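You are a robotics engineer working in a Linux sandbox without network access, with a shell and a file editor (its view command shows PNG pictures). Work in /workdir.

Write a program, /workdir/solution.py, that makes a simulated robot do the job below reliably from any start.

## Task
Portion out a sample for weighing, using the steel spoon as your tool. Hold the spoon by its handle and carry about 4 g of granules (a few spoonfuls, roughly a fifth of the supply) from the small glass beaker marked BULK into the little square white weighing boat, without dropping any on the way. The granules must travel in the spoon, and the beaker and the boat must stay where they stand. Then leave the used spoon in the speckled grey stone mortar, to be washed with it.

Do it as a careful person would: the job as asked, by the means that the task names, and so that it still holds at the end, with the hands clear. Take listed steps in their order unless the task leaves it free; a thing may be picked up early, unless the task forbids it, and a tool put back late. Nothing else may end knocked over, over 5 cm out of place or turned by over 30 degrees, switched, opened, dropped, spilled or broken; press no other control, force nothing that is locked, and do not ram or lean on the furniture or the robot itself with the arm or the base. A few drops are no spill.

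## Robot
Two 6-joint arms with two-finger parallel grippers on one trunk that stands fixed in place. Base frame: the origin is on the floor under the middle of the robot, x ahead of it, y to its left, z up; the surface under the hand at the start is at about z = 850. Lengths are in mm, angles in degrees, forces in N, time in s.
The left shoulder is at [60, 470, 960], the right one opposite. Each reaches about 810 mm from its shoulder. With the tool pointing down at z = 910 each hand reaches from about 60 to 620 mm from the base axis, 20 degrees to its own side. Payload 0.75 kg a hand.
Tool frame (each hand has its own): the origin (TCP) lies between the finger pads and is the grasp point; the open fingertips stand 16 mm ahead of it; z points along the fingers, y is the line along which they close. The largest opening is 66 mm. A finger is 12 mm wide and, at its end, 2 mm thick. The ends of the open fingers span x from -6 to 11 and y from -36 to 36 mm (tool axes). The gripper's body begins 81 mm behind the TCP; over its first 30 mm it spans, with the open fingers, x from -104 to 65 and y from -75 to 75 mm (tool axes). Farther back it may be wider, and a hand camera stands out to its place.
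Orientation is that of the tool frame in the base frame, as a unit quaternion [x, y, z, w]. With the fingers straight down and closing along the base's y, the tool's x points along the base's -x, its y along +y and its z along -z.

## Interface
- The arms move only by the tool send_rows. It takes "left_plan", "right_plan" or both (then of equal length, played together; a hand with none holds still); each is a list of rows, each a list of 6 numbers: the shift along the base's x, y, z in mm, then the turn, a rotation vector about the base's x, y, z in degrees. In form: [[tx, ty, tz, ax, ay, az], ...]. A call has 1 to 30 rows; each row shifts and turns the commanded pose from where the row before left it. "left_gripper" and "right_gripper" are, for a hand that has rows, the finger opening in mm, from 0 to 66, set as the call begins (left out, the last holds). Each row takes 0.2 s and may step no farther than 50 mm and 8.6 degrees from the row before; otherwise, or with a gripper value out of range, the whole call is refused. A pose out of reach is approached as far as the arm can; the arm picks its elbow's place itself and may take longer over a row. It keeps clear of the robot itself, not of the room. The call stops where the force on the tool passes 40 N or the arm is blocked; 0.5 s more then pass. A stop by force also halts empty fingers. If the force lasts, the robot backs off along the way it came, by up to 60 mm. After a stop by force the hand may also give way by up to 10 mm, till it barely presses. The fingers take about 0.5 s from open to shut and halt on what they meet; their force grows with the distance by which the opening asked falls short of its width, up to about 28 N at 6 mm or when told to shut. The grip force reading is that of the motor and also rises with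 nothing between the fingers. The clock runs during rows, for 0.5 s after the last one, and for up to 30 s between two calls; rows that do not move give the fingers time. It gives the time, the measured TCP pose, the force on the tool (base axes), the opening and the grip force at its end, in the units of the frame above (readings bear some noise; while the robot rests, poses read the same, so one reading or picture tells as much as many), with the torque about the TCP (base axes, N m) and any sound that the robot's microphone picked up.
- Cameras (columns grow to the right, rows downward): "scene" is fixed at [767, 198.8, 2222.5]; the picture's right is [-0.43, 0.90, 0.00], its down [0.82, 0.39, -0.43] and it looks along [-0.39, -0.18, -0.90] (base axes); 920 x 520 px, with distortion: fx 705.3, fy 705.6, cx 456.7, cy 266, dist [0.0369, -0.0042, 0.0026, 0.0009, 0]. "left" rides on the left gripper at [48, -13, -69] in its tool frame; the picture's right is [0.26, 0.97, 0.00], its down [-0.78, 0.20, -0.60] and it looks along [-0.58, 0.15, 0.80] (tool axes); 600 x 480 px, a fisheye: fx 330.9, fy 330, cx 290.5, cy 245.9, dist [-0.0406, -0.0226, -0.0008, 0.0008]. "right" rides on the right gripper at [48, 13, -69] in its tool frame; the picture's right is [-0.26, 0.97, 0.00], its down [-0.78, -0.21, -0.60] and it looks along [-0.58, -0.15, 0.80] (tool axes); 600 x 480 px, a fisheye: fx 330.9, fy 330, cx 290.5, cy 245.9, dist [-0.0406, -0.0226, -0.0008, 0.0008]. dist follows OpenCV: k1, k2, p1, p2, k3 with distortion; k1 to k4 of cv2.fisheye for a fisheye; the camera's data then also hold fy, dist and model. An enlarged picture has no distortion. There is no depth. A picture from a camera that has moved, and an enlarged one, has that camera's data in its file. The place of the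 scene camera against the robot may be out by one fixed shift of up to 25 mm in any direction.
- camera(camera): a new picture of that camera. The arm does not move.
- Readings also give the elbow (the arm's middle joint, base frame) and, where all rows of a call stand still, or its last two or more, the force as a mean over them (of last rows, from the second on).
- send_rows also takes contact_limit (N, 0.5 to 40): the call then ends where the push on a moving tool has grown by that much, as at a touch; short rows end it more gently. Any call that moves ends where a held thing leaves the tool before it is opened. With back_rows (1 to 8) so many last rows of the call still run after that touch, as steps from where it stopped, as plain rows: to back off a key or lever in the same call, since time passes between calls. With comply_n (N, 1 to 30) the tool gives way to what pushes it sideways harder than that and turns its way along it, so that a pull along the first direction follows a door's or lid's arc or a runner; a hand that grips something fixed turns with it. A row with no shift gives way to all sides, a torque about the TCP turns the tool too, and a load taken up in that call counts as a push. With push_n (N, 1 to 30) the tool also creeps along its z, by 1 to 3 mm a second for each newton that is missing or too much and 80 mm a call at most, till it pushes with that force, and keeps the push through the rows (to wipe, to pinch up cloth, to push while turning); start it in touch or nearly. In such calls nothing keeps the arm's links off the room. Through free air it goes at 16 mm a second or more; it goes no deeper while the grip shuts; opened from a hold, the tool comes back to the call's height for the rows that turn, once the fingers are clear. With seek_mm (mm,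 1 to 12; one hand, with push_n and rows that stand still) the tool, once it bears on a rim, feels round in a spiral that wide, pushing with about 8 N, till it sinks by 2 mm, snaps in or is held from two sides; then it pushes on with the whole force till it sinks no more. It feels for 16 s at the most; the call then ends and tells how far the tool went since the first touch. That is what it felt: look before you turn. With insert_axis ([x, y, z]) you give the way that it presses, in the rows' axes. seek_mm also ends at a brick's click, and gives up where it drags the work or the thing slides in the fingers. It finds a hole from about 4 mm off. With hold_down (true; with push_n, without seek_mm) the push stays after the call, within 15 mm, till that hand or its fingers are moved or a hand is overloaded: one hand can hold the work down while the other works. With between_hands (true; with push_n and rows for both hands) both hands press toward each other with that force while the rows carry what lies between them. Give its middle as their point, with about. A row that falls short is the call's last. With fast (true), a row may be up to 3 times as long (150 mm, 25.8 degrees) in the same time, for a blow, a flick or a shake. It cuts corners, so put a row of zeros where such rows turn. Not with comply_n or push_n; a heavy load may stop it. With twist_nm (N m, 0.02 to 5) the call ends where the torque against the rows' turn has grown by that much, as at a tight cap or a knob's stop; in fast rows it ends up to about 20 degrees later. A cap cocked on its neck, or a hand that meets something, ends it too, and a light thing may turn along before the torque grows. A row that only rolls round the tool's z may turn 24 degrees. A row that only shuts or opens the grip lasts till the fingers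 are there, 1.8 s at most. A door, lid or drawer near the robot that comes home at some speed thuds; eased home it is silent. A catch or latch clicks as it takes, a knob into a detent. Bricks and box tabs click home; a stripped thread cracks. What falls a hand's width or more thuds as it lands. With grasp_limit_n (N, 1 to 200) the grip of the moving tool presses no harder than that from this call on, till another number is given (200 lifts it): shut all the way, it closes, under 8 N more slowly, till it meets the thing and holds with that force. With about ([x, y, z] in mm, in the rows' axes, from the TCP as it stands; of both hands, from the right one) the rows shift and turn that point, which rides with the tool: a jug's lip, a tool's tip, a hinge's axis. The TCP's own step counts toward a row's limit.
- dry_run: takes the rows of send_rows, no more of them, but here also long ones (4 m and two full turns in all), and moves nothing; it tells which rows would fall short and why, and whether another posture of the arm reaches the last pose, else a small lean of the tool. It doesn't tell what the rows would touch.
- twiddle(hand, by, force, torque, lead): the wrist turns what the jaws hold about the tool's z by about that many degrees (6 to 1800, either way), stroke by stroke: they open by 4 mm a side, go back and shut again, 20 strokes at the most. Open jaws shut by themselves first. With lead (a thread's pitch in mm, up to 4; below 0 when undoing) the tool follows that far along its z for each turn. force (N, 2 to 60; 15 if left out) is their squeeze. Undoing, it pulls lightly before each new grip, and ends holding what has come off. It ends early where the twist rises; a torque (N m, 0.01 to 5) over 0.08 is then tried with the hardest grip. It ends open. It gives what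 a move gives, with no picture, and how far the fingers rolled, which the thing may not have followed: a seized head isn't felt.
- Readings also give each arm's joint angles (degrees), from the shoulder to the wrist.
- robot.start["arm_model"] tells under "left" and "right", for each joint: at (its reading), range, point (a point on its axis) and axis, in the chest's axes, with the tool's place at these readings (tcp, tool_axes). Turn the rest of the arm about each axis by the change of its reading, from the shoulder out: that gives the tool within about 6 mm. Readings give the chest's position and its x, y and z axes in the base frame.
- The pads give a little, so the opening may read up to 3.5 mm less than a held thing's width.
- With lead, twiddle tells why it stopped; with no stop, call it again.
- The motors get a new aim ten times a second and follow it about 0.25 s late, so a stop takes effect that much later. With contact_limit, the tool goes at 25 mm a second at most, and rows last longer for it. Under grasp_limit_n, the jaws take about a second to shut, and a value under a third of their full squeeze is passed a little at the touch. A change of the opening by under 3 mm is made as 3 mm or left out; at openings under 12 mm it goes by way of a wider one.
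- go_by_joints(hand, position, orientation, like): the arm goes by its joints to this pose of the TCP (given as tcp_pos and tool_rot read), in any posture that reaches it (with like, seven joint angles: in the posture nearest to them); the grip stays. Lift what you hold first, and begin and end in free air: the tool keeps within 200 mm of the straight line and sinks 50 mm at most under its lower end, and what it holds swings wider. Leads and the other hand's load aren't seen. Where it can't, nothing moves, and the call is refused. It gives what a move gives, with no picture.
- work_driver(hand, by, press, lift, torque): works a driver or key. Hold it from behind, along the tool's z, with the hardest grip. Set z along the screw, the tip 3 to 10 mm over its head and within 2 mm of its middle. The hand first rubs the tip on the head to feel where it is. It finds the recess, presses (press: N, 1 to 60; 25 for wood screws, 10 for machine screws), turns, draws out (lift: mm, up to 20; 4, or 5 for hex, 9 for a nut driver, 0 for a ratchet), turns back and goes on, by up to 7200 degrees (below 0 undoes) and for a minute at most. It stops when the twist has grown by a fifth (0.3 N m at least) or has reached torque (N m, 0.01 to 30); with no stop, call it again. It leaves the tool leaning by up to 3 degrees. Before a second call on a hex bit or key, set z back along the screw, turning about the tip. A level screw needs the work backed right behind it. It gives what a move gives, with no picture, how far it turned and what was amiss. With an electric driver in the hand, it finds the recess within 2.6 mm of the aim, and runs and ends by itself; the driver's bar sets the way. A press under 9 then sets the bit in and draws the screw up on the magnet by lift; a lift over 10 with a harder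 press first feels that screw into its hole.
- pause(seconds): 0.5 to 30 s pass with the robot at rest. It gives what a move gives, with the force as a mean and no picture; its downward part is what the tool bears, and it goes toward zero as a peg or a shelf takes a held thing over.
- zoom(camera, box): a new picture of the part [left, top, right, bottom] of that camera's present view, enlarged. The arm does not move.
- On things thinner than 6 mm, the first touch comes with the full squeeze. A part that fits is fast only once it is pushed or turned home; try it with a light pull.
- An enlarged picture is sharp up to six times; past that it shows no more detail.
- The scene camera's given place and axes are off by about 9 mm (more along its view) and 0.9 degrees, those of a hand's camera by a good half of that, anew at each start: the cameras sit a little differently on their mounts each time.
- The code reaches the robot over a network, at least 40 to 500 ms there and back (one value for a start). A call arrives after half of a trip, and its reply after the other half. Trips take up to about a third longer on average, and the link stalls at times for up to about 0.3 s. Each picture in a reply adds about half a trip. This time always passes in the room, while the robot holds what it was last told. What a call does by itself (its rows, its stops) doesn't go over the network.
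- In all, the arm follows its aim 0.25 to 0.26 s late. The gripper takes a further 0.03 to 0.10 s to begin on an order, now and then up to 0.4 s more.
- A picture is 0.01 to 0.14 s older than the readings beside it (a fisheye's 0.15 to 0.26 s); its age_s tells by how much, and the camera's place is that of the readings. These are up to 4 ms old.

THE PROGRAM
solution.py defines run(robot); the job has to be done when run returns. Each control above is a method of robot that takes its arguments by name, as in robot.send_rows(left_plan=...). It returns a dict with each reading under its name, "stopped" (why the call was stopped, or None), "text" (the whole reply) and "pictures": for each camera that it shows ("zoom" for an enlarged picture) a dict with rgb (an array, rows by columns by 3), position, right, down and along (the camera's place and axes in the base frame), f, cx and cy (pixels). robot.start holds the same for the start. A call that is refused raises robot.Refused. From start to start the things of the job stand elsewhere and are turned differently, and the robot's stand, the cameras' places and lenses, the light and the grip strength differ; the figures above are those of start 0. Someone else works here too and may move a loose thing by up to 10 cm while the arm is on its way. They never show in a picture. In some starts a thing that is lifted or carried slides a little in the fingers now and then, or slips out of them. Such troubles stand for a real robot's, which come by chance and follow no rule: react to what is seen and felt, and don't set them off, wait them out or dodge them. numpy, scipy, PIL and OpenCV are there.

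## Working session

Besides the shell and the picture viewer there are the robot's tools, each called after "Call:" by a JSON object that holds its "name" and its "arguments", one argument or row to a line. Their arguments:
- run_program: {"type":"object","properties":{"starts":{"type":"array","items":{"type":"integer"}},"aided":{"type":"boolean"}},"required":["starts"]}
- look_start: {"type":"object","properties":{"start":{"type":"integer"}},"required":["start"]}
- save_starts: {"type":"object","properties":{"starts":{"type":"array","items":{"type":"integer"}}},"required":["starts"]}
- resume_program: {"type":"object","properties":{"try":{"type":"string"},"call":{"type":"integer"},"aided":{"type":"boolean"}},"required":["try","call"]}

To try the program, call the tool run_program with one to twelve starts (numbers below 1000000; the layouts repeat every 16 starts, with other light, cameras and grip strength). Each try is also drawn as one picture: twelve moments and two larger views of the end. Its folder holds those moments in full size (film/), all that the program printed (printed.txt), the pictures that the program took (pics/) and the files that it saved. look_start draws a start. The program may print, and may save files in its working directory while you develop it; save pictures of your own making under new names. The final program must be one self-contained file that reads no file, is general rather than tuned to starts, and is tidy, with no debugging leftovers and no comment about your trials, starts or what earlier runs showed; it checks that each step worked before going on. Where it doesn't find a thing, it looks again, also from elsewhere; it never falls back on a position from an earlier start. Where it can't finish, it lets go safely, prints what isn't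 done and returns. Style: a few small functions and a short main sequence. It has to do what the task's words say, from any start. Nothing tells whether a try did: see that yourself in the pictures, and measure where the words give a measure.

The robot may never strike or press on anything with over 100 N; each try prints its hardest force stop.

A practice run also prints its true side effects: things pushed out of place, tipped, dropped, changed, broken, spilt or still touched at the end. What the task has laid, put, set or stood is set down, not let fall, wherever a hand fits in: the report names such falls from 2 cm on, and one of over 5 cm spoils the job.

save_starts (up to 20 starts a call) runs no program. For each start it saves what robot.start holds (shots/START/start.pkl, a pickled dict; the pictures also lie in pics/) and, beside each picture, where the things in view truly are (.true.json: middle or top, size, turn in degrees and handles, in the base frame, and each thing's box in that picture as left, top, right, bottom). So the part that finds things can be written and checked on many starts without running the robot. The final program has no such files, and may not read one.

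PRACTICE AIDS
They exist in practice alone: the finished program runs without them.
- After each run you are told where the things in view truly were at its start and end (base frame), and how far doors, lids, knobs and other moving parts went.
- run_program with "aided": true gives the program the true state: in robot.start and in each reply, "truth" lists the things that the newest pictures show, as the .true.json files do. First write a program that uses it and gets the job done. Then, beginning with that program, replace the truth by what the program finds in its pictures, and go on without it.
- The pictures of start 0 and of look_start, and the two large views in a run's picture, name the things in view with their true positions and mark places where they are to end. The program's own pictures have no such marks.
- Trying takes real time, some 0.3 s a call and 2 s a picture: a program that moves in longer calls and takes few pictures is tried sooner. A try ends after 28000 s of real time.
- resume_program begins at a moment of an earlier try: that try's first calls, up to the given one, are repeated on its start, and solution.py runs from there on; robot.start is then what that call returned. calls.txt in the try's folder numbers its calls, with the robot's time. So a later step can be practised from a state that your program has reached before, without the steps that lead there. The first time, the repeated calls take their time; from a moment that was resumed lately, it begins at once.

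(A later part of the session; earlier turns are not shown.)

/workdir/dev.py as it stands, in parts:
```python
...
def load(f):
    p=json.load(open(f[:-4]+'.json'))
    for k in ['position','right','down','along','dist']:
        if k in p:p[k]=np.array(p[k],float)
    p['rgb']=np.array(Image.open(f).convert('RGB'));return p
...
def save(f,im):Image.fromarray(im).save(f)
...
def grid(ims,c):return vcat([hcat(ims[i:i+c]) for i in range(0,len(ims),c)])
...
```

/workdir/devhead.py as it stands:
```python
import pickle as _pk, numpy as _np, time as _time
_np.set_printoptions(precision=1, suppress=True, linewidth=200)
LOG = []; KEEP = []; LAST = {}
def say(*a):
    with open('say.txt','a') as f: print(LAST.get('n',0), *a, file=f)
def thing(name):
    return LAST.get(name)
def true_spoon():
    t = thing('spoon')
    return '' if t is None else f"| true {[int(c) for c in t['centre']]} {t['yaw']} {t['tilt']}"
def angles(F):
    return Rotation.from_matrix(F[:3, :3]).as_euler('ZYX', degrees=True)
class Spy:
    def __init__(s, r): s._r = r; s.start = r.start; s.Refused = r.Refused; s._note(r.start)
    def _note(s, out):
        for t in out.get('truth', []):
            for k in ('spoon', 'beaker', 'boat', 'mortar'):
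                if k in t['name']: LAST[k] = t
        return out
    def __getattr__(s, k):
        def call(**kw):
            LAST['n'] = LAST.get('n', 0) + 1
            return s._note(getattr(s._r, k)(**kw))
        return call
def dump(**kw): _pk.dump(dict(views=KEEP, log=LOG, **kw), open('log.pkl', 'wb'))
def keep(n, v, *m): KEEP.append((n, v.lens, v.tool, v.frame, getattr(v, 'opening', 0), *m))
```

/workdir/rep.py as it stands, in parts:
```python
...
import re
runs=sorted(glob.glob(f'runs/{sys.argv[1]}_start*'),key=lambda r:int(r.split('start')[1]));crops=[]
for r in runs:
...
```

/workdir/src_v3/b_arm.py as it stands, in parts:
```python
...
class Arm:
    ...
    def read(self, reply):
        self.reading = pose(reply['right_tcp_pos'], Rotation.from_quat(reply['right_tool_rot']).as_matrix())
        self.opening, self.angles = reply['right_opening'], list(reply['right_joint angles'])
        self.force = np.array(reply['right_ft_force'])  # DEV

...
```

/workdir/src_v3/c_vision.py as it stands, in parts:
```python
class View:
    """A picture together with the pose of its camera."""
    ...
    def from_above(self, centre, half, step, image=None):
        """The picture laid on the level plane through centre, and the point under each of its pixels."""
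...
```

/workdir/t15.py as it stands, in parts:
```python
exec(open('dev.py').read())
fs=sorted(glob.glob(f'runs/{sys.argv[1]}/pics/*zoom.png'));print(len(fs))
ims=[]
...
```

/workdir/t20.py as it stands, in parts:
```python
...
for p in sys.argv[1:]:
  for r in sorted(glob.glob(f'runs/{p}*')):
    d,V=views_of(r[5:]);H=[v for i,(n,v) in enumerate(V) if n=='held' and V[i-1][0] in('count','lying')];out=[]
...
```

View /workdir/v/a.png

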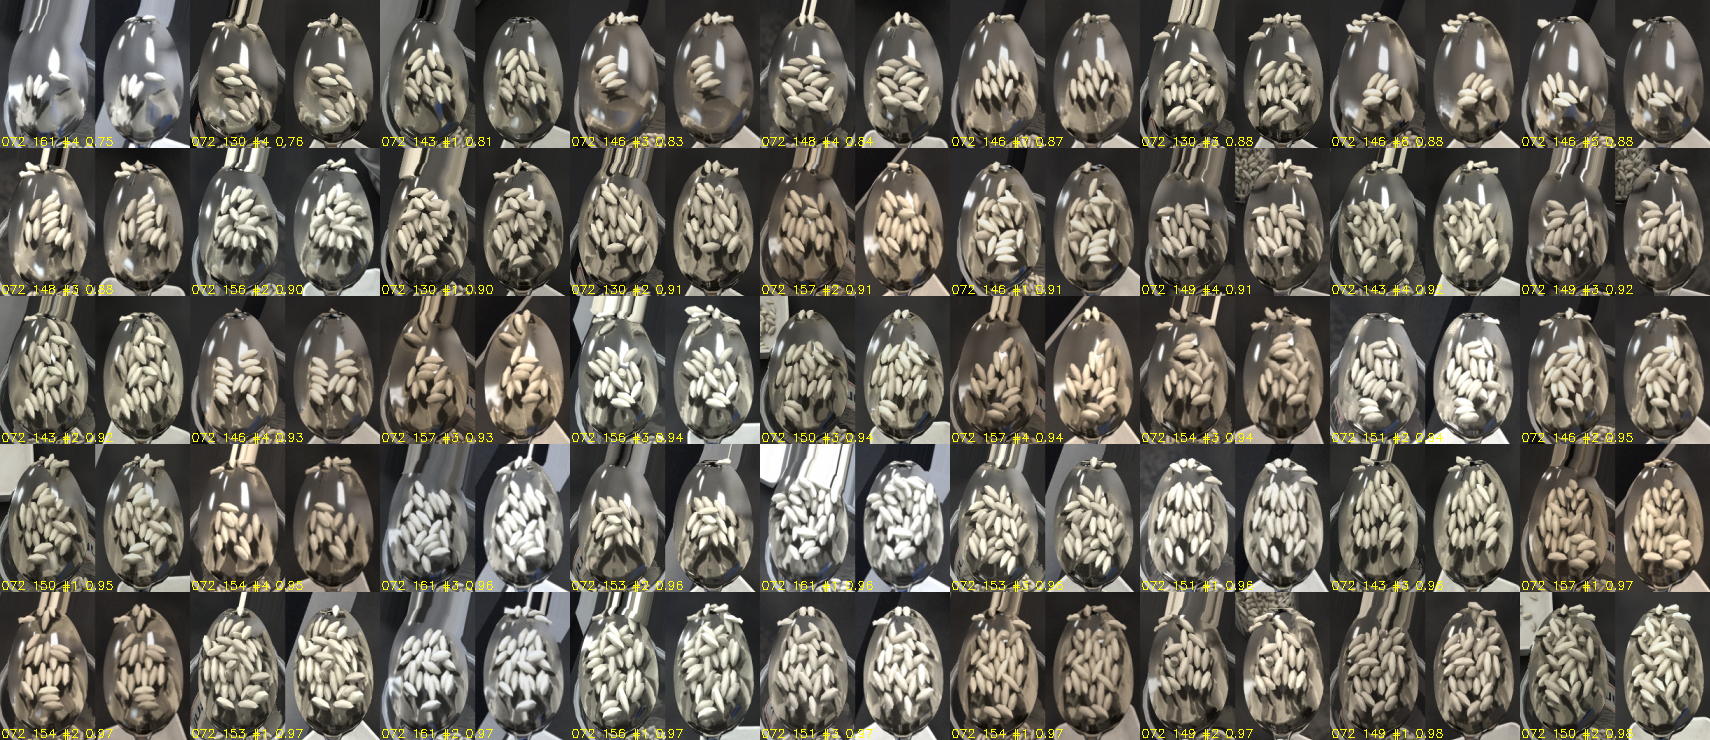

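Call:
{"name": "run_program", "arguments": {
  "starts": [208,209,210,211,212,213,214,215,216,217,218,219]
}}

```text
start 208: the program ran to its end; ended at 560 s after 252 calls; force stops 0; side effects: none; picture: runs/073_start208/film.png
truly, at the start (base frame, mm): sampling spoon middle [358.0, -390.0, 857.0], turned 176.0 degrees; beaker middle [429.0, -215.0, 886.0], turned -27.0 degrees; weighing boat middle [374.0, -35.0, 858.0], turned 178.0 degrees; mortar middle [368.0, 181.0, 895.0], turned -114.0 degrees; blister pouch middle [579.0, 520.0, 854.0], turned -96.0 degrees; bench towel middle [371.0, 698.0, 851.0], its own corners [[250.0, 849.0, 852.0], [259.0, 551.0, 852.0], [482.0, 552.0, 851.0], [474.0, 848.0, 851.0]], 100% lying open; blister pouch middle [579.0, 630.0, 854.0], turned -91.0 degrees; granulate jar cap middle [548.0, -500.0, 927.0], turned -96.0 degrees; granulate jar middle [548.0, -500.0, 891.0], turned -96.0 degrees; blister pouch middle [579.0, 740.0, 854.0], turned -86.0 degrees
truly, at the end (base frame, mm): sampling spoon middle [390.0, 147.0, 929.0], turned 124.0 degrees; beaker middle [426.0, -208.0, 886.0], turned -31.0 degrees; weighing boat middle [374.0, -35.0, 858.0], turned 178.0 degrees; mortar middle [368.0, 181.0, 895.0], turned -114.0 degrees; bench towel middle [371.0, 698.0, 851.0], its own corners [[250.0, 849.0, 852.0], [259.0, 551.0, 852.0], [482.0, 552.0, 851.0], [474.0, 848.0, 851.0]], 100% lying open; granulate jar cap middle [548.0, -500.0, 927.0], turned -96.0 degrees; blister pouch middle [579.0, 520.0, 854.0], turned -96.0 degrees; blister pouch middle [579.0, 630.0, 854.0], turned -91.0 degrees; granulate jar middle [548.0, -500.0, 891.0], turned -96.0 degrees; release card middle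 [518.0, -720.0, 851.0], turned -86.0 degrees; blister pouch middle [579.0, 740.0, 854.0], turned -86.0 degrees
truly, parts that move: prep bench fourth drawer slides from 0 (shut) to 380 (open) mm: 0 at the start, 0 to 0 on the way, 0 at the end; prep bench third top drawer slides from 0 (shut) to 380 (open) mm: 0 at the start, 0 to 0 on the way, 0 at the end
the boat holds about 0.0 g
the boat holds about 1.3 g
the boat holds about 2.4 g
the boat holds about 2.7 g
the boat holds about 3.1 g
the boat holds about 3.4 g
the boat holds about 4.0 g

start 209: the program ran to its end; ended at 369 s after 162 calls; force stops 0; side effects: none; picture: runs/073_start209/film.png
truly, at the start (base frame, mm): sampling spoon middle [345.0, -227.0, 857.0], turned -76.0 degrees; beaker middle [406.0, -67.0, 886.0], turned -26.0 degrees; weighing boat middle [291.0, 24.0, 858.0], turned -179.0 degrees; mortar middle [310.0, 231.0, 895.0], turned -164.0 degrees; granulate jar cap middle [548.0, -400.0, 927.0], turned -96.0 degrees
truly, at the end (base frame, mm): sampling spoon middle [326.0, 206.0, 923.0], turned 114.0 degrees; beaker middle [403.0, -64.0, 886.0], turned -26.0 degrees; weighing boat middle [291.0, 24.0, 858.0], turned -179.0 degrees; mortar middle [310.0, 231.0, 895.0], turned -164.0 degrees; bench towel middle [371.0, 798.0, 851.0], its own corners [[250.0, 949.0, 852.0], [259.0, 651.0, 852.0], [482.0, 652.0, 851.0], [474.0, 948.0, 851.0]], 100% lying open; granulate jar cap middle [548.0, -400.0, 927.0], turned -96.0 degrees; blister pouch middle [579.0, 620.0, 854.0], turned -96.0 degrees; release card middle [518.0, -620.0, 851.0], turned -86.0 degrees; granulate jar middle [548.0, -400.0, 891.0], turned -96.0 degrees; marker pen middle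 [418.0, -820.0, 859.0], turned -60.0 degrees; blister pouch middle [579.0, 730.0, 854.0], turned -91.0 degrees
truly, parts that move: prep bench fourth drawer slides from 0 (shut) to 380 (open) mm: 0 at the start, 0 to 0 on the way, 0 at the end
the boat holds about 0.0 g
the boat holds about 2.1 g
the boat holds about 3.4 g
the boat holds about 4.1 g

start 210: the program ran to its end; ended at 338 s after 159 calls; force stops 0; side effects: none; picture: runs/073_start210/film.png
truly, at the start (base frame, mm): sampling spoon middle [407.0, -250.0, 857.0], turned -123.0 degrees; beaker middle [244.0, -156.0, 886.0], turned -32.0 degrees; weighing boat middle [387.0, -2.0, 858.0], turned 160.0 degrees; mortar middle [267.0, 246.0, 895.0], turned -171.0 degrees; granulate jar cap middle [498.0, -450.0, 927.0], turned -96.0 degrees; granulate jar middle [498.0, -450.0, 891.0], turned -96.0 degrees
truly, at the end (base frame, mm): sampling spoon middle [292.0, 235.0, 923.0], turned 147.0 degrees; beaker middle [244.0, -155.0, 886.0], turned -32.0 degrees; weighing boat middle [387.0, -2.0, 858.0], turned 160.0 degrees; mortar middle [267.0, 246.0, 895.0], turned -171.0 degrees; granulate jar cap middle [498.0, -450.0, 927.0], turned -96.0 degrees; bench towel middle [321.0, 748.0, 851.0], its own corners [[200.0, 899.0, 852.0], [209.0, 601.0, 852.0], [432.0, 602.0, 851.0], [424.0, 898.0, 851.0]], 100% lying open; blister pouch middle [529.0, 570.0, 854.0], turned -96.0 degrees; granulate jar middle [498.0, -450.0, 891.0], turned -96.0 degrees; blister pouch middle [529.0, 680.0, 854.0], turned -91.0 degrees; release card middle [468.0, -670.0, 851.0], turned -86.0 degrees; blister pouch middle [529.0, 790.0, 854.0], turned -86.0 degrees; marker pen middle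 [368.0, -870.0, 859.0], turned -60.0 degrees
the boat holds about 0.0 g
the boat holds about 2.0 g
the boat holds about 2.9 g
the boat holds about 3.9 g

start 211: the program ran to its end; ended at 461 s after 218 calls; force stops 0; side effects: none; picture: runs/073_start211/film.png
truly, at the start (base frame, mm): sampling spoon middle [282.0, -270.0, 857.0], turned 113.0 degrees; beaker middle [294.0, -87.0, 886.0], turned -141.0 degrees; weighing boat middle [404.0, 27.0, 858.0], turned -18.0 degrees; mortar middle [413.0, 256.0, 895.0], turned -80.0 degrees; granulate jar cap middle [548.0, -350.0, 927.0], turned -96.0 degrees; granulate jar middle [548.0, -350.0, 891.0], turned -96.0 degrees
truly, at the end (base frame, mm): sampling spoon middle [382.0, 230.0, 933.0], turned 41.0 degrees; beaker middle [293.0, -84.0, 886.0], turned -142.0 degrees; weighing boat middle [404.0, 27.0, 858.0], turned -18.0 degrees; mortar middle [413.0, 256.0, 895.0], turned -80.0 degrees; marker pen middle [418.0, -770.0, 859.0], turned -60.0 degrees; release card middle [518.0, -570.0, 851.0], turned -86.0 degrees; blister pouch middle [579.0, 670.0, 854.0], turned -96.0 degrees; bench towel middle [371.0, 848.0, 851.0], its own corners [[250.0, 999.0, 852.0], [259.0, 701.0, 852.0], [482.0, 702.0, 851.0], [474.0, 998.0, 851.0]], 100% lying open; granulate jar cap middle [548.0, -350.0, 927.0], turned -96.0 degrees; blister pouch middle [579.0, 780.0, 854.0], turned -91.0 degrees; granulate jar middle [548.0, -350.0, 891.0], turned -96.0 degrees
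the boat holds about 0.0 g
the boat holds about 1.1 g
the boat holds about 1.9 g
the boat holds about 2.4 g
the boat holds about 3.4 g
the boat holds about 3.8 g

start 212: the program ran to its end; ended at 448 s after 235 calls; force stops 0; side effects: none; picture: runs/073_start212/film.png
truly, at the start (base frame, mm): sampling spoon middle [353.0, -270.0, 857.0], turned -110.0 degrees; beaker middle [398.0, -120.0, 886.0], turned 49.0 degrees; weighing boat middle [431.0, 67.0, 858.0], turned 102.0 degrees; mortar middle [353.0, 249.0, 895.0], turned 60.0 degrees; granulate jar cap middle [548.0, -350.0, 927.0], turned -96.0 degrees; granulate jar middle [548.0, -350.0, 891.0], turned -96.0 degrees
truly, at the end (base frame, mm): sampling spoon middle [370.0, 215.0, 929.0], turned 121.0 degrees; beaker middle [397.0, -116.0, 886.0], turned 49.0 degrees; weighing boat middle [431.0, 67.0, 858.0], turned 102.0 degrees; mortar middle [353.0, 249.0, 895.0], turned 60.0 degrees; marker pen middle [418.0, -770.0, 859.0], turned -60.0 degrees; release card middle [518.0, -570.0, 851.0], turned -86.0 degrees; blister pouch middle [578.0, 670.0, 854.0], turned -96.0 degrees; bench towel middle [371.0, 848.0, 851.0], its own corners [[250.0, 999.0, 852.0], [258.0, 701.0, 852.0], [482.0, 702.0, 851.0], [473.0, 999.0, 851.0]], 100% lying open; granulate jar cap middle [548.0, -350.0, 927.0], turned -96.0 degrees; blister pouch middle [578.0, 780.0, 854.0], turned -91.0 degrees; granulate jar middle [548.0, -350.0, 891.0], turned -96.0 degrees
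truly, parts that move: prep bench fourth drawer slides from 0 (shut) to 380 (open) mm: 0 at the start, 0 to 0 on the way, 0 at the end
the boat holds about 0.0 g
the boat holds about 1.1 g
the boat holds about 2.8 g
the boat holds about 3.2 g
the boat holds about 3.8 g

start 213: the program ran to its end; ended at 475 s after 220 calls; force stops 0; side effects: none; picture: runs/073_start213/film.png
truly, at the start (base frame, mm): sampling spoon middle [394.0, -388.0, 857.0], turned -53.0 degrees; beaker middle [455.0, -244.0, 886.0], turned -120.0 degrees; weighing boat middle [342.0, -161.0, 858.0], turned -73.0 degrees; mortar middle [428.0, 158.0, 895.0], turned 131.0 degrees; blister pouch middle [579.0, 520.0, 854.0], turned -96.0 degrees; granulate jar cap middle [548.0, -500.0, 927.0], turned -96.0 degrees; bench towel middle [371.0, 698.0, 851.0], its own corners [[250.0, 849.0, 852.0], [259.0, 551.0, 852.0], [482.0, 552.0, 851.0], [474.0, 848.0, 851.0]], 100% lying open; blister pouch middle [579.0, 630.0, 854.0], turned -91.0 degrees; granulate jar middle [548.0, -500.0, 891.0], turned -96.0 degrees; blister pouch middle [579.0, 740.0, 854.0], turned -86.0 degrees
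truly, at the end (base frame, mm): sampling spoon middle [442.0, 134.0, 923.0], turned 114.0 degrees; beaker middle [455.0, -248.0, 886.0], turned -125.0 degrees; weighing boat middle [342.0, -161.0, 858.0], turned -73.0 degrees; mortar middle [428.0, 158.0, 895.0], turned 131.0 degrees; bench towel middle [371.0, 698.0, 851.0], its own corners [[250.0, 849.0, 852.0], [259.0, 551.0, 852.0], [482.0, 552.0, 851.0], [474.0, 848.0, 851.0]], 100% lying open; granulate jar cap middle [548.0, -500.0, 927.0], turned -96.0 degrees; granulate jar middle [548.0, -500.0, 891.0], turned -96.0 degrees; blister pouch middle [579.0, 520.0, 854.0], turned -96.0 degrees; blister pouch middle [579.0, 630.0, 854.0], turned -91.0 degrees; release card middle [518.0, -720.0, 851.0], turned -86.0 degrees; blister pouch middle [579.0, 740.0, 854.0], turned -86.0 degrees
the boat holds about 0.0 g
the boat holds about 0.7 g
the boat holds about 2.1 g
the boat holds about 3.1 g
the boat holds about 3.6 g
the boat holds about 4.3 g

start 214: the program ran to its end; ended at 426 s after 196 calls; force stops 0; side effects: none; picture: runs/073_start214/film.png
truly, at the start (base frame, mm): sampling spoon middle [323.0, -188.0, 857.0], turned -88.0 degrees; beaker middle [430.0, -141.0, 886.0], turned -179.0 degrees; weighing boat middle [341.0, -57.0, 858.0], turned 114.0 degrees; mortar middle [375.0, 126.0, 895.0], turned 1.0 degrees; granulate jar cap middle [548.0, -450.0, 927.0], turned -96.0 degrees; granulate jar middle [548.0, -450.0, 891.0], turned -96.0 degrees
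truly, at the end (base frame, mm): sampling spoon middle [396.0, 112.0, 922.0], turned 134.0 degrees; beaker middle [429.0, -133.0, 886.0], turned -179.0 degrees; weighing boat middle [341.0, -57.0, 858.0], turned 114.0 degrees; mortar middle [375.0, 126.0, 895.0], turned 1.0 degrees; bench towel middle [371.0, 748.0, 851.0], its own corners [[250.0, 899.0, 852.0], [258.0, 601.0, 852.0], [482.0, 602.0, 851.0], [473.0, 899.0, 851.0]], 100% lying open; granulate jar cap middle [548.0, -450.0, 927.0], turned -96.0 degrees; blister pouch middle [578.0, 570.0, 854.0], turned -96.0 degrees; granulate jar middle [548.0, -450.0, 891.0], turned -96.0 degrees; release card middle [518.0, -670.0, 851.0], turned -86.0 degrees; blister pouch middle [578.0, 680.0, 854.0], turned -91.0 degrees; blister pouch middle [578.0, 790.0, 854.0], turned -86.0 degrees
truly, parts that move: prep bench fourth drawer slides from 0 (shut) to 380 (open) mm: 0 at the start, 0 to 0 on the way, 0 at the end; prep bench third top drawer slides from 0 (shut) to 380 (open) mm: 0 at the start, 0 to 0 on the way, 0 at the end
the boat holds about 0.0 g
the boat holds about 1.4 g
the boat holds about 2.4 g
the boat holds about 3.3 g
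the boat holds about 3.9 g

start 215: the program ran to its end; ended at 484 s after 217 calls; force stops 0; side effects: none; picture: runs/073_start215/film.png
truly, at the start (base frame, mm): sampling spoon middle [278.0, -333.0, 857.0], turned -6.0 degrees; beaker middle [393.0, -137.0, 886.0], turned -102.0 degrees; weighing boat middle [242.0, -46.0, 858.0], turned -128.0 degrees; mortar middle [261.0, 124.0, 895.0], turned 8.0 degrees; granulate jar cap middle [498.0, -400.0, 927.0], turned -96.0 degrees; granulate jar middle [498.0, -400.0, 891.0], turned -96.0 degrees; blister pouch middle [528.0, 620.0, 854.0], turned -96.0 degrees; bench towel middle [321.0, 798.0, 851.0], its own corners [[200.0, 949.0, 852.0], [208.0, 651.0, 852.0], [432.0, 652.0, 851.0], [423.0, 949.0, 851.0]], 100% lying open
truly, at the end (base frame, mm): sampling spoon middle [292.0, 103.0, 927.0], turned 106.0 degrees; beaker middle [390.0, -134.0, 886.0], turned -102.0 degrees; weighing boat middle [242.0, -46.0, 858.0], turned -128.0 degrees; mortar middle [261.0, 124.0, 895.0], turned 8.0 degrees; granulate jar cap middle [498.0, -400.0, 927.0], turned -96.0 degrees; release card middle [468.0, -620.0, 851.0], turned -86.0 degrees; blister pouch middle [528.0, 620.0, 854.0], turned -96.0 degrees; bench towel middle [321.0, 798.0, 851.0], its own corners [[200.0, 949.0, 852.0], [208.0, 651.0, 852.0], [432.0, 652.0, 851.0], [423.0, 949.0, 851.0]], 100% lying open; granulate jar middle [498.0, -400.0, 891.0], turned -96.0 degrees; blister pouch middle [528.0, 730.0, 854.0], turned -91.0 degrees; rubber stamp middle [618.0, -570.0, 889.0], turned -90.0 degrees; blister pouch middle [528.0, 840.0, 854.0], turned -86.0 degrees
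truly, parts that move: prep bench fourth drawer slides from 0 (shut) to 380 (open) mm: 0 at the start, 0 to 0 on the way, 0 at the end; prep bench third top drawer slides from 0 (shut) to 380 (open) mm: 0 at the start, 0 to 0 on the way, 0 at the end; prep bench fifth drawer slides from 0 (shut) to 380 (open) mm: 0 at the start, 0 to 0 on the way, 0 at the end
the boat holds about 0.0 g
the boat holds about 1.4 g
the boat holds about 2.8 g
the boat holds about 3.2 g
the boat holds about 3.9 g

start 216: the program ran to its end; ended at 406 s after 188 calls; force stops 0; side effects: none; picture: runs/073_start216/film.png
truly, at the start (base frame, mm): sampling spoon middle [341.0, -200.0, 857.0], turned 107.0 degrees; beaker middle [447.0, -77.0, 886.0], turned -154.0 degrees; weighing boat middle [321.0, 52.0, 858.0], turned -70.0 degrees; mortar middle [323.0, 266.0, 895.0], turned 101.0 degrees
truly, at the end (base frame, mm): sampling spoon middle [331.0, 239.0, 923.0], turned 86.0 degrees; beaker middle [443.0, -73.0, 886.0], turned -154.0 degrees; weighing boat middle [321.0, 52.0, 858.0], turned -70.0 degrees; mortar middle [323.0, 266.0, 895.0], turned 101.0 degrees; bench towel middle [371.0, 798.0, 851.0], its own corners [[250.0, 949.0, 852.0], [259.0, 651.0, 852.0], [482.0, 652.0, 851.0], [474.0, 948.0, 851.0]], 100% lying open; blister pouch middle [579.0, 620.0, 854.0], turned -96.0 degrees; granulate jar cap middle [548.0, -400.0, 927.0], turned -96.0 degrees; release card middle [518.0, -620.0, 851.0], turned -86.0 degrees; granulate jar middle [548.0, -400.0, 891.0], turned -96.0 degrees; blister pouch middle [579.0, 730.0, 854.0], turned -91.0 degrees
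truly, parts that move: prep bench fourth drawer slides from 0 (shut) to 380 (open) mm: 0 at the start, 0 to 0 on the way, 0 at the end; prep bench third top drawer slides from 0 (shut) to 380 (open) mm: 0 at the start, 0 to 0 on the way, 0 at the end
the boat holds about 0.0 g
the boat holds about 1.8 g
the boat holds about 2.5 g
the boat holds about 3.0 g
the boat holds about 3.8 g

start 217: the program ran to its end; ended at 482 s after 214 calls; force stops 0; side effects: none; picture: runs/073_start217/film.png
truly, at the start (base frame, mm): sampling spoon middle [476.0, -339.0, 857.0], turned 146.0 degrees; beaker middle [440.0, -68.0, 886.0], turned -62.0 degrees; weighing boat middle [284.0, -41.0, 858.0], turned 152.0 degrees; mortar middle [325.0, 215.0, 895.0], turned -122.0 degrees; granulate jar cap middle [548.0, -450.0, 927.0], turned -96.0 degrees; granulate jar middle [548.0, -450.0, 891.0], turned -96.0 degrees
truly, at the end (base frame, mm): sampling spoon middle [349.0, 205.0, 922.0], turned 142.0 degrees; beaker middle [438.0, -66.0, 886.0], turned -64.0 degrees; weighing boat middle [284.0, -41.0, 858.0], turned 152.0 degrees; mortar middle [325.0, 215.0, 895.0], turned -122.0 degrees; bench towel middle [371.0, 748.0, 851.0], its own corners [[250.0, 899.0, 852.0], [258.0, 601.0, 852.0], [482.0, 602.0, 851.0], [473.0, 899.0, 851.0]], 100% lying open; granulate jar cap middle [548.0, -450.0, 927.0], turned -96.0 degrees; blister pouch middle [578.0, 570.0, 854.0], turned -96.0 degrees; blister pouch middle [578.0, 680.0, 854.0], turned -91.0 degrees; release card middle [518.0, -670.0, 851.0], turned -86.0 degrees; granulate jar middle [548.0, -450.0, 891.0], turned -96.0 degrees; blister pouch middle [578.0, 790.0, 854.0], turned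 -86.0 degrees; marker pen middle [418.0, -870.0, 859.0], turned -60.0 degrees
the boat holds about 0.0 g
the boat holds about 1.3 g
the boat holds about 2.4 g
the boat holds about 3.2 g
the boat holds about 3.7 g

start 218: the program ran to its end; ended at 466 s after 215 calls; force stops 0; side effects: none; picture: runs/073_start218/film.png
truly, at the start (base frame, mm): sampling spoon middle [373.0, -271.0, 857.0], turned 117.0 degrees; beaker middle [320.0, -94.0, 886.0], turned 47.0 degrees; weighing boat middle [420.0, -50.0, 858.0], turned -59.0 degrees; mortar middle [440.0, 225.0, 895.0], turned -55.0 degrees
truly, at the end (base frame, mm): sampling spoon middle [445.0, 190.0, 926.0], turned 92.0 degrees; beaker middle [316.0, -88.0, 886.0], turned 45.0 degrees; weighing boat middle [420.0, -50.0, 858.0], turned -59.0 degrees; mortar middle [440.0, 225.0, 895.0], turned -55.0 degrees; bench towel middle [371.0, 748.0, 851.0], its own corners [[250.0, 899.0, 852.0], [258.0, 601.0, 852.0], [482.0, 602.0, 851.0], [473.0, 899.0, 851.0]], 100% lying open; granulate jar cap middle [548.0, -450.0, 927.0], turned -96.0 degrees; blister pouch middle [578.0, 570.0, 854.0], turned -96.0 degrees; granulate jar middle [548.0, -450.0, 891.0], turned -96.0 degrees; blister pouch middle [578.0, 680.0, 854.0], turned -91.0 degrees; release card middle [518.0, -670.0, 851.0], turned -86.0 degrees
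the boat holds about 0.0 g
the boat holds about 1.3 g
the boat holds about 2.5 g
the boat holds about 3.0 g
the boat holds about 3.3 g
the boat holds about 3.7 g

start 219: the program ran to its end; ended at 374 s after 166 calls; force stops 0; side effects: none; picture: runs/073_start219/film.png
truly, at the start (base frame, mm): sampling spoon middle [365.0, -379.0, 857.0], turned -18.0 degrees; beaker middle [358.0, -254.0, 886.0], turned 171.0 degrees; weighing boat middle [333.0, -99.0, 858.0], turned -135.0 degrees; mortar middle [464.0, 145.0, 895.0], turned -178.0 degrees; blister pouch middle [628.0, 520.0, 854.0], turned -96.0 degrees; bench towel middle [421.0, 698.0, 851.0], its own corners [[300.0, 849.0, 852.0], [308.0, 551.0, 852.0], [532.0, 552.0, 851.0], [523.0, 849.0, 851.0]], 100% lying open; blister pouch middle [628.0, 630.0, 854.0], turned -91.0 degrees; granulate jar cap middle [598.0, -500.0, 927.0], turned -96.0 degrees; granulate jar middle [598.0, -500.0, 891.0], turned -96.0 degrees; blister pouch middle [628.0, 740.0, 854.0], turned -86.0 degrees
truly, at the end (base frame, mm): sampling spoon middle [477.0, 115.0, 925.0], turned 106.0 degrees; beaker middle [356.0, -252.0, 886.0], turned 172.0 degrees; weighing boat middle [333.0, -99.0, 858.0], turned -135.0 degrees; mortar middle [464.0, 145.0, 895.0], turned -178.0 degrees; bench towel middle [421.0, 698.0, 851.0], its own corners [[300.0, 849.0, 852.0], [308.0, 551.0, 852.0], [532.0, 552.0, 851.0], [523.0, 849.0, 851.0]], 100% lying open; granulate jar cap middle [598.0, -500.0, 927.0], turned -96.0 degrees; blister pouch middle [628.0, 520.0, 854.0], turned -96.0 degrees; blister pouch middle [628.0, 630.0, 854.0], turned -91.0 degrees; granulate jar middle [598.0, -500.0,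 891.0], turned -96.0 degrees
truly, parts that move: prep bench fourth drawer slides from 0 (shut) to 380 (open) mm: 0 at the start, 0 to 0 on the way, 0 at the end
the boat holds about 0.0 g
the boat holds about 1.6 g
the boat holds about 2.9 g
the boat holds about 4.1 g
```

```bash
cd /workdir && ls runs/073_start208 runs/073_start208/film; ls runs/073_start208/pics | tail -12; ls runs/073_start208/pics | wc -l; tail -8 runs/073_start208/calls.txt | cut -c1-200; cat devend.py
```

```text
runs/073_start208:
calls.txt
film
film.png
pics
printed.txt
solution.py

runs/073_start208/film:
00_0s.png
01_25s.png
02_52s.png
03_74s.png
04_98s.png
05_134s.png
06_186s.png
07_237s.png
08_300s.png
09_373s.png
10_463s.png
11_560s.png
272_zoom.json
272_zoom.png
274_zoom.json
274_zoom.png
276_zoom.json
276_zoom.png
277_zoom.json
277_zoom.png
279_zoom.json
279_zoom.png
294_zoom.json
294_zoom.png
170
245 544.9 s send_rows
246 546.0 s send_rows
247 547.8 s send_rows
248 549.9 s send_rows
249 551.6 s send_rows
250 558.3 s send_rows
251 559.4 s send_rows
252 559.5 s zoom
def finish(robot,arm,bench):
    try:
        if 'boat' in bench.at:keep('sall',bench.overhead((bench.at['boat']+bench.at['beaker'])[:3,3]/2,240))
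        if DUMP:dump_boat(robot,arm,bench)
    except Trouble as e:print(e)
    dump(at=bench.at,z=bench.z)
```

View /workdir/runs/073_start208/film.png

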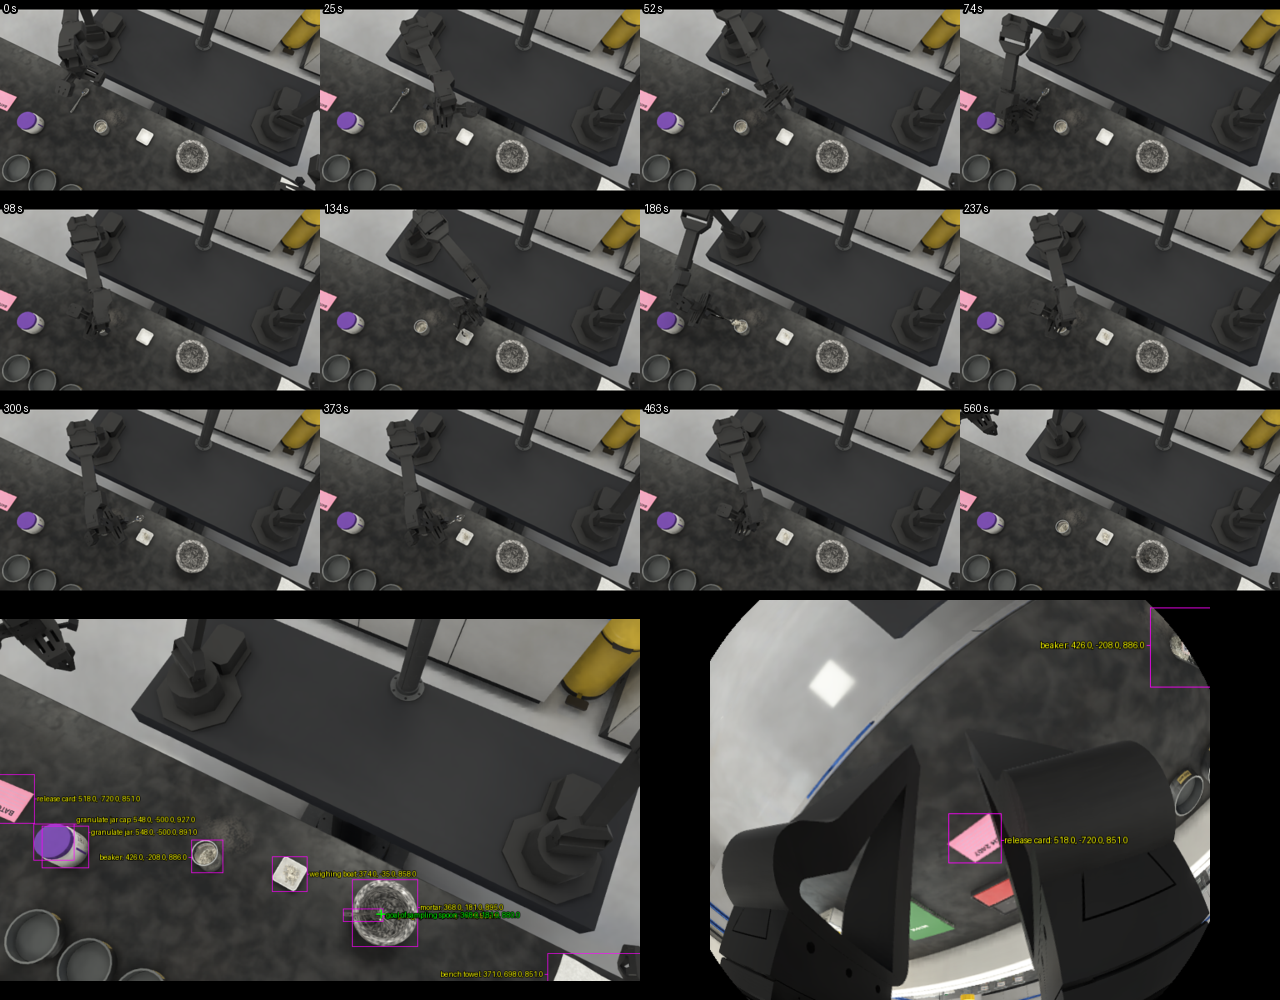

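```bash
cd /workdir && cat > fin.py <<'E'
exec(open('dev.py').read())
runs=sorted(glob.glob(f'runs/{sys.argv[1]}_start*'),key=lambda r:int(r.split('start')[1]))
ends=[];close=[]
for r in runs:
    n=r.split('start')[1]
    F=sorted(glob.glob(r+'/film/*.png'));a,b=(np.array(Image.open(f).convert('RGB')) for f in (F[0],F[-1]))
    S=load(sorted(glob.glob(r+'/pics/*scene.png'))[0]);v=View(S)
    k=b.shape[1]/v.rgb.shape[1]
    v.rgb=cv2.resize(b,v.rgb.shape[1::-1]) if k!=1 else b
    im=v.from_above(np.array([385.,-10,850]),(190,330),.9,v.rgb)[0].transpose(1,0,2)[::1,::1].copy()
    im=np.clip(255*(im/255.)**.75,0,255).astype(np.uint8)
    ends.append(cv2.putText(im,n,(4,20),0,.7,(255,255,0),2))
    Z=sorted(glob.glob(r+'/pics/*zoom.png'));P=[load(z) for z in Z[-14:]]
    boats=[p for p in P[:-1] if (p['rgb'].mean(2)>150).mean()>.25 and p['rgb'][p['rgb'].shape[0]//2-30:p['rgb'].shape[0]//2+30].mean()>110]
    close.append(cv2.putText(np.hstack([cv2.resize(p['rgb'],(280,280),interpolation=cv2.INTER_AREA) for p in (P[int(sys.argv[2]) if len(sys.argv)>2 else -5],P[-1])]),n,(4,20),0,.7,(255,255,0),2))
print(b.shape)
save('v/a.png',grid(ends[:6],2));save('v/c.png',grid(ends[6:],2));save('v/b.png',grid(close,3))
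E
python fin.py 073
```

```text
(400, 640, 3)
```

View /workdir/v/a.png

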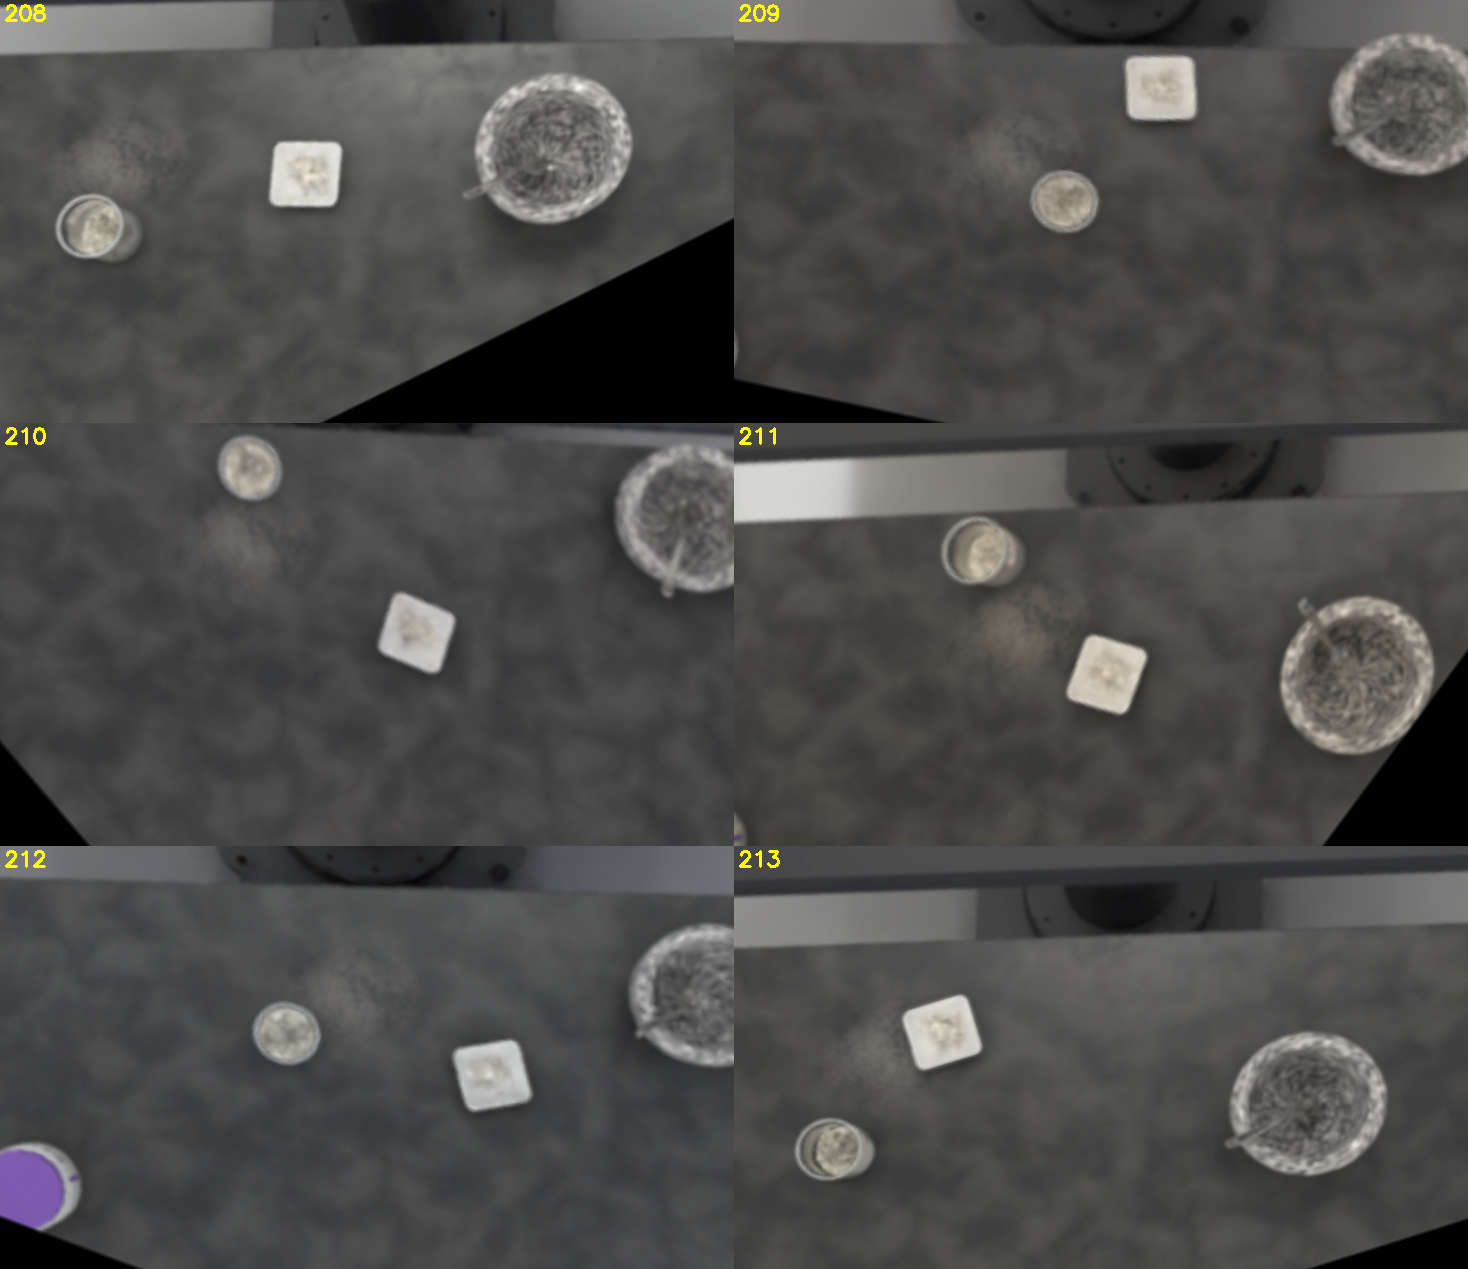

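View /workdir/v/b.png

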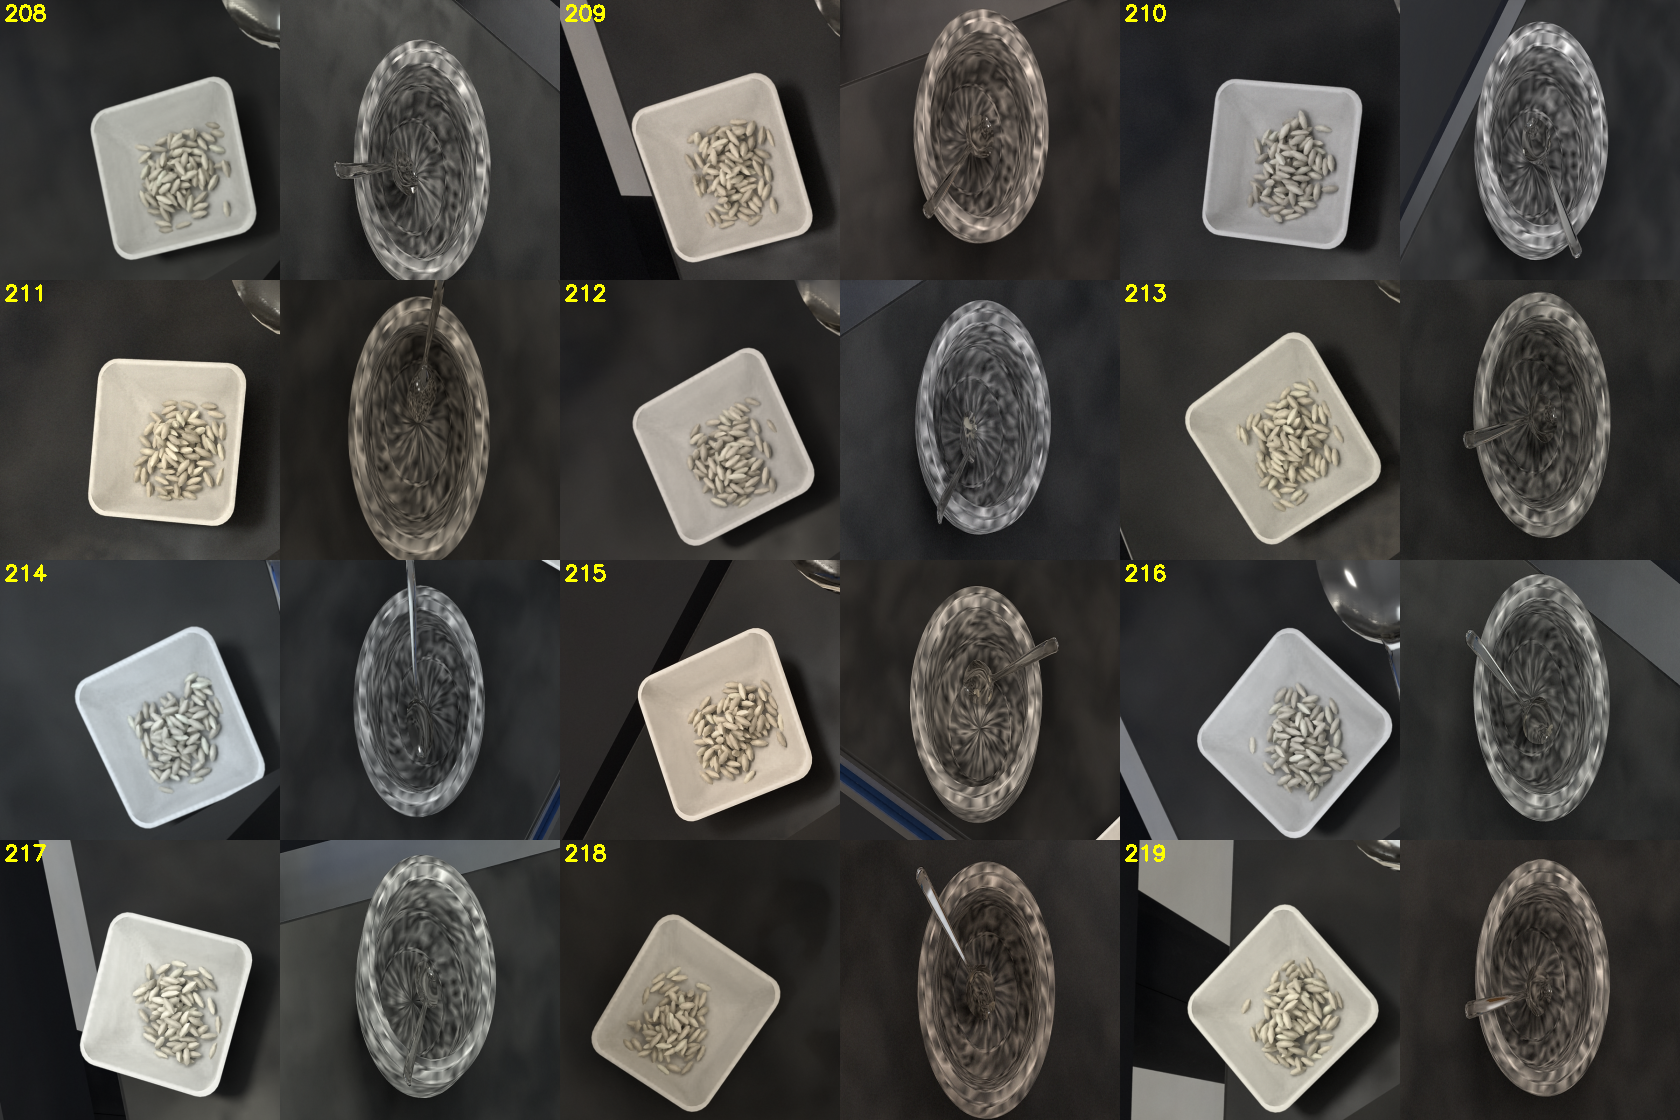

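```bash
cd /workdir && cat > fin2.py <<'E'
exec(open('dev.py').read())
runs=sorted([r for p in sys.argv[1:] for r in glob.glob(f'runs/{p}*')],key=lambda r:int(r.split('start')[1]))
out=[]
for r in runs:
    n=r.split('start')[1]
    F=sorted(glob.glob(r+'/film/*.png'));I=np.array([np.array(Image.open(f).convert('RGB')).astype(np.float32).mean(2) for f in F])
    S=load(sorted(glob.glob(r+'/pics/*scene.png'))[0]);v=View(S)
    h=round(640*v.rgb.shape[0]/v.rgb.shape[1]);t=(400-h)//2
    d=(I[-1]-np.median(I[:4],0))[t:t+h]
    d=cv2.resize(d,v.rgb.shape[1::-1],interpolation=cv2.INTER_CUBIC)
    im=v.from_above(np.array([385.,-10,850]),(190,330),1.2,d)[0].T
    im=np.dstack([np.clip(40+im*6,0,255).astype(np.uint8)]*3)
    out.append(cv2.putText(im,n,(4,20),0,.7,(255,255,0),2))
save('v/a.png',grid(out,3))
E
python fin2.py 073
```

```text
Traceback (most recent call last):
  File "/workdir/fin2.py", line 13, in <module>
    out.append(cv2.putText(im,n,(4,20),0,.7,(255,255,0),2))
               ~~~~~~~~~~~^^^^^^^^^^^^^^^^^^^^^^^^^^^^^^^^
cv2.error: OpenCV(4.12.0) :-1: error: (-5:Bad argument) in function 'putText'
> Overload resolution failed:
>  - Layout of the output array img is incompatible with cv::Mat
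>  - Expected Ptr<cv::UMat> for argument 'img'
```

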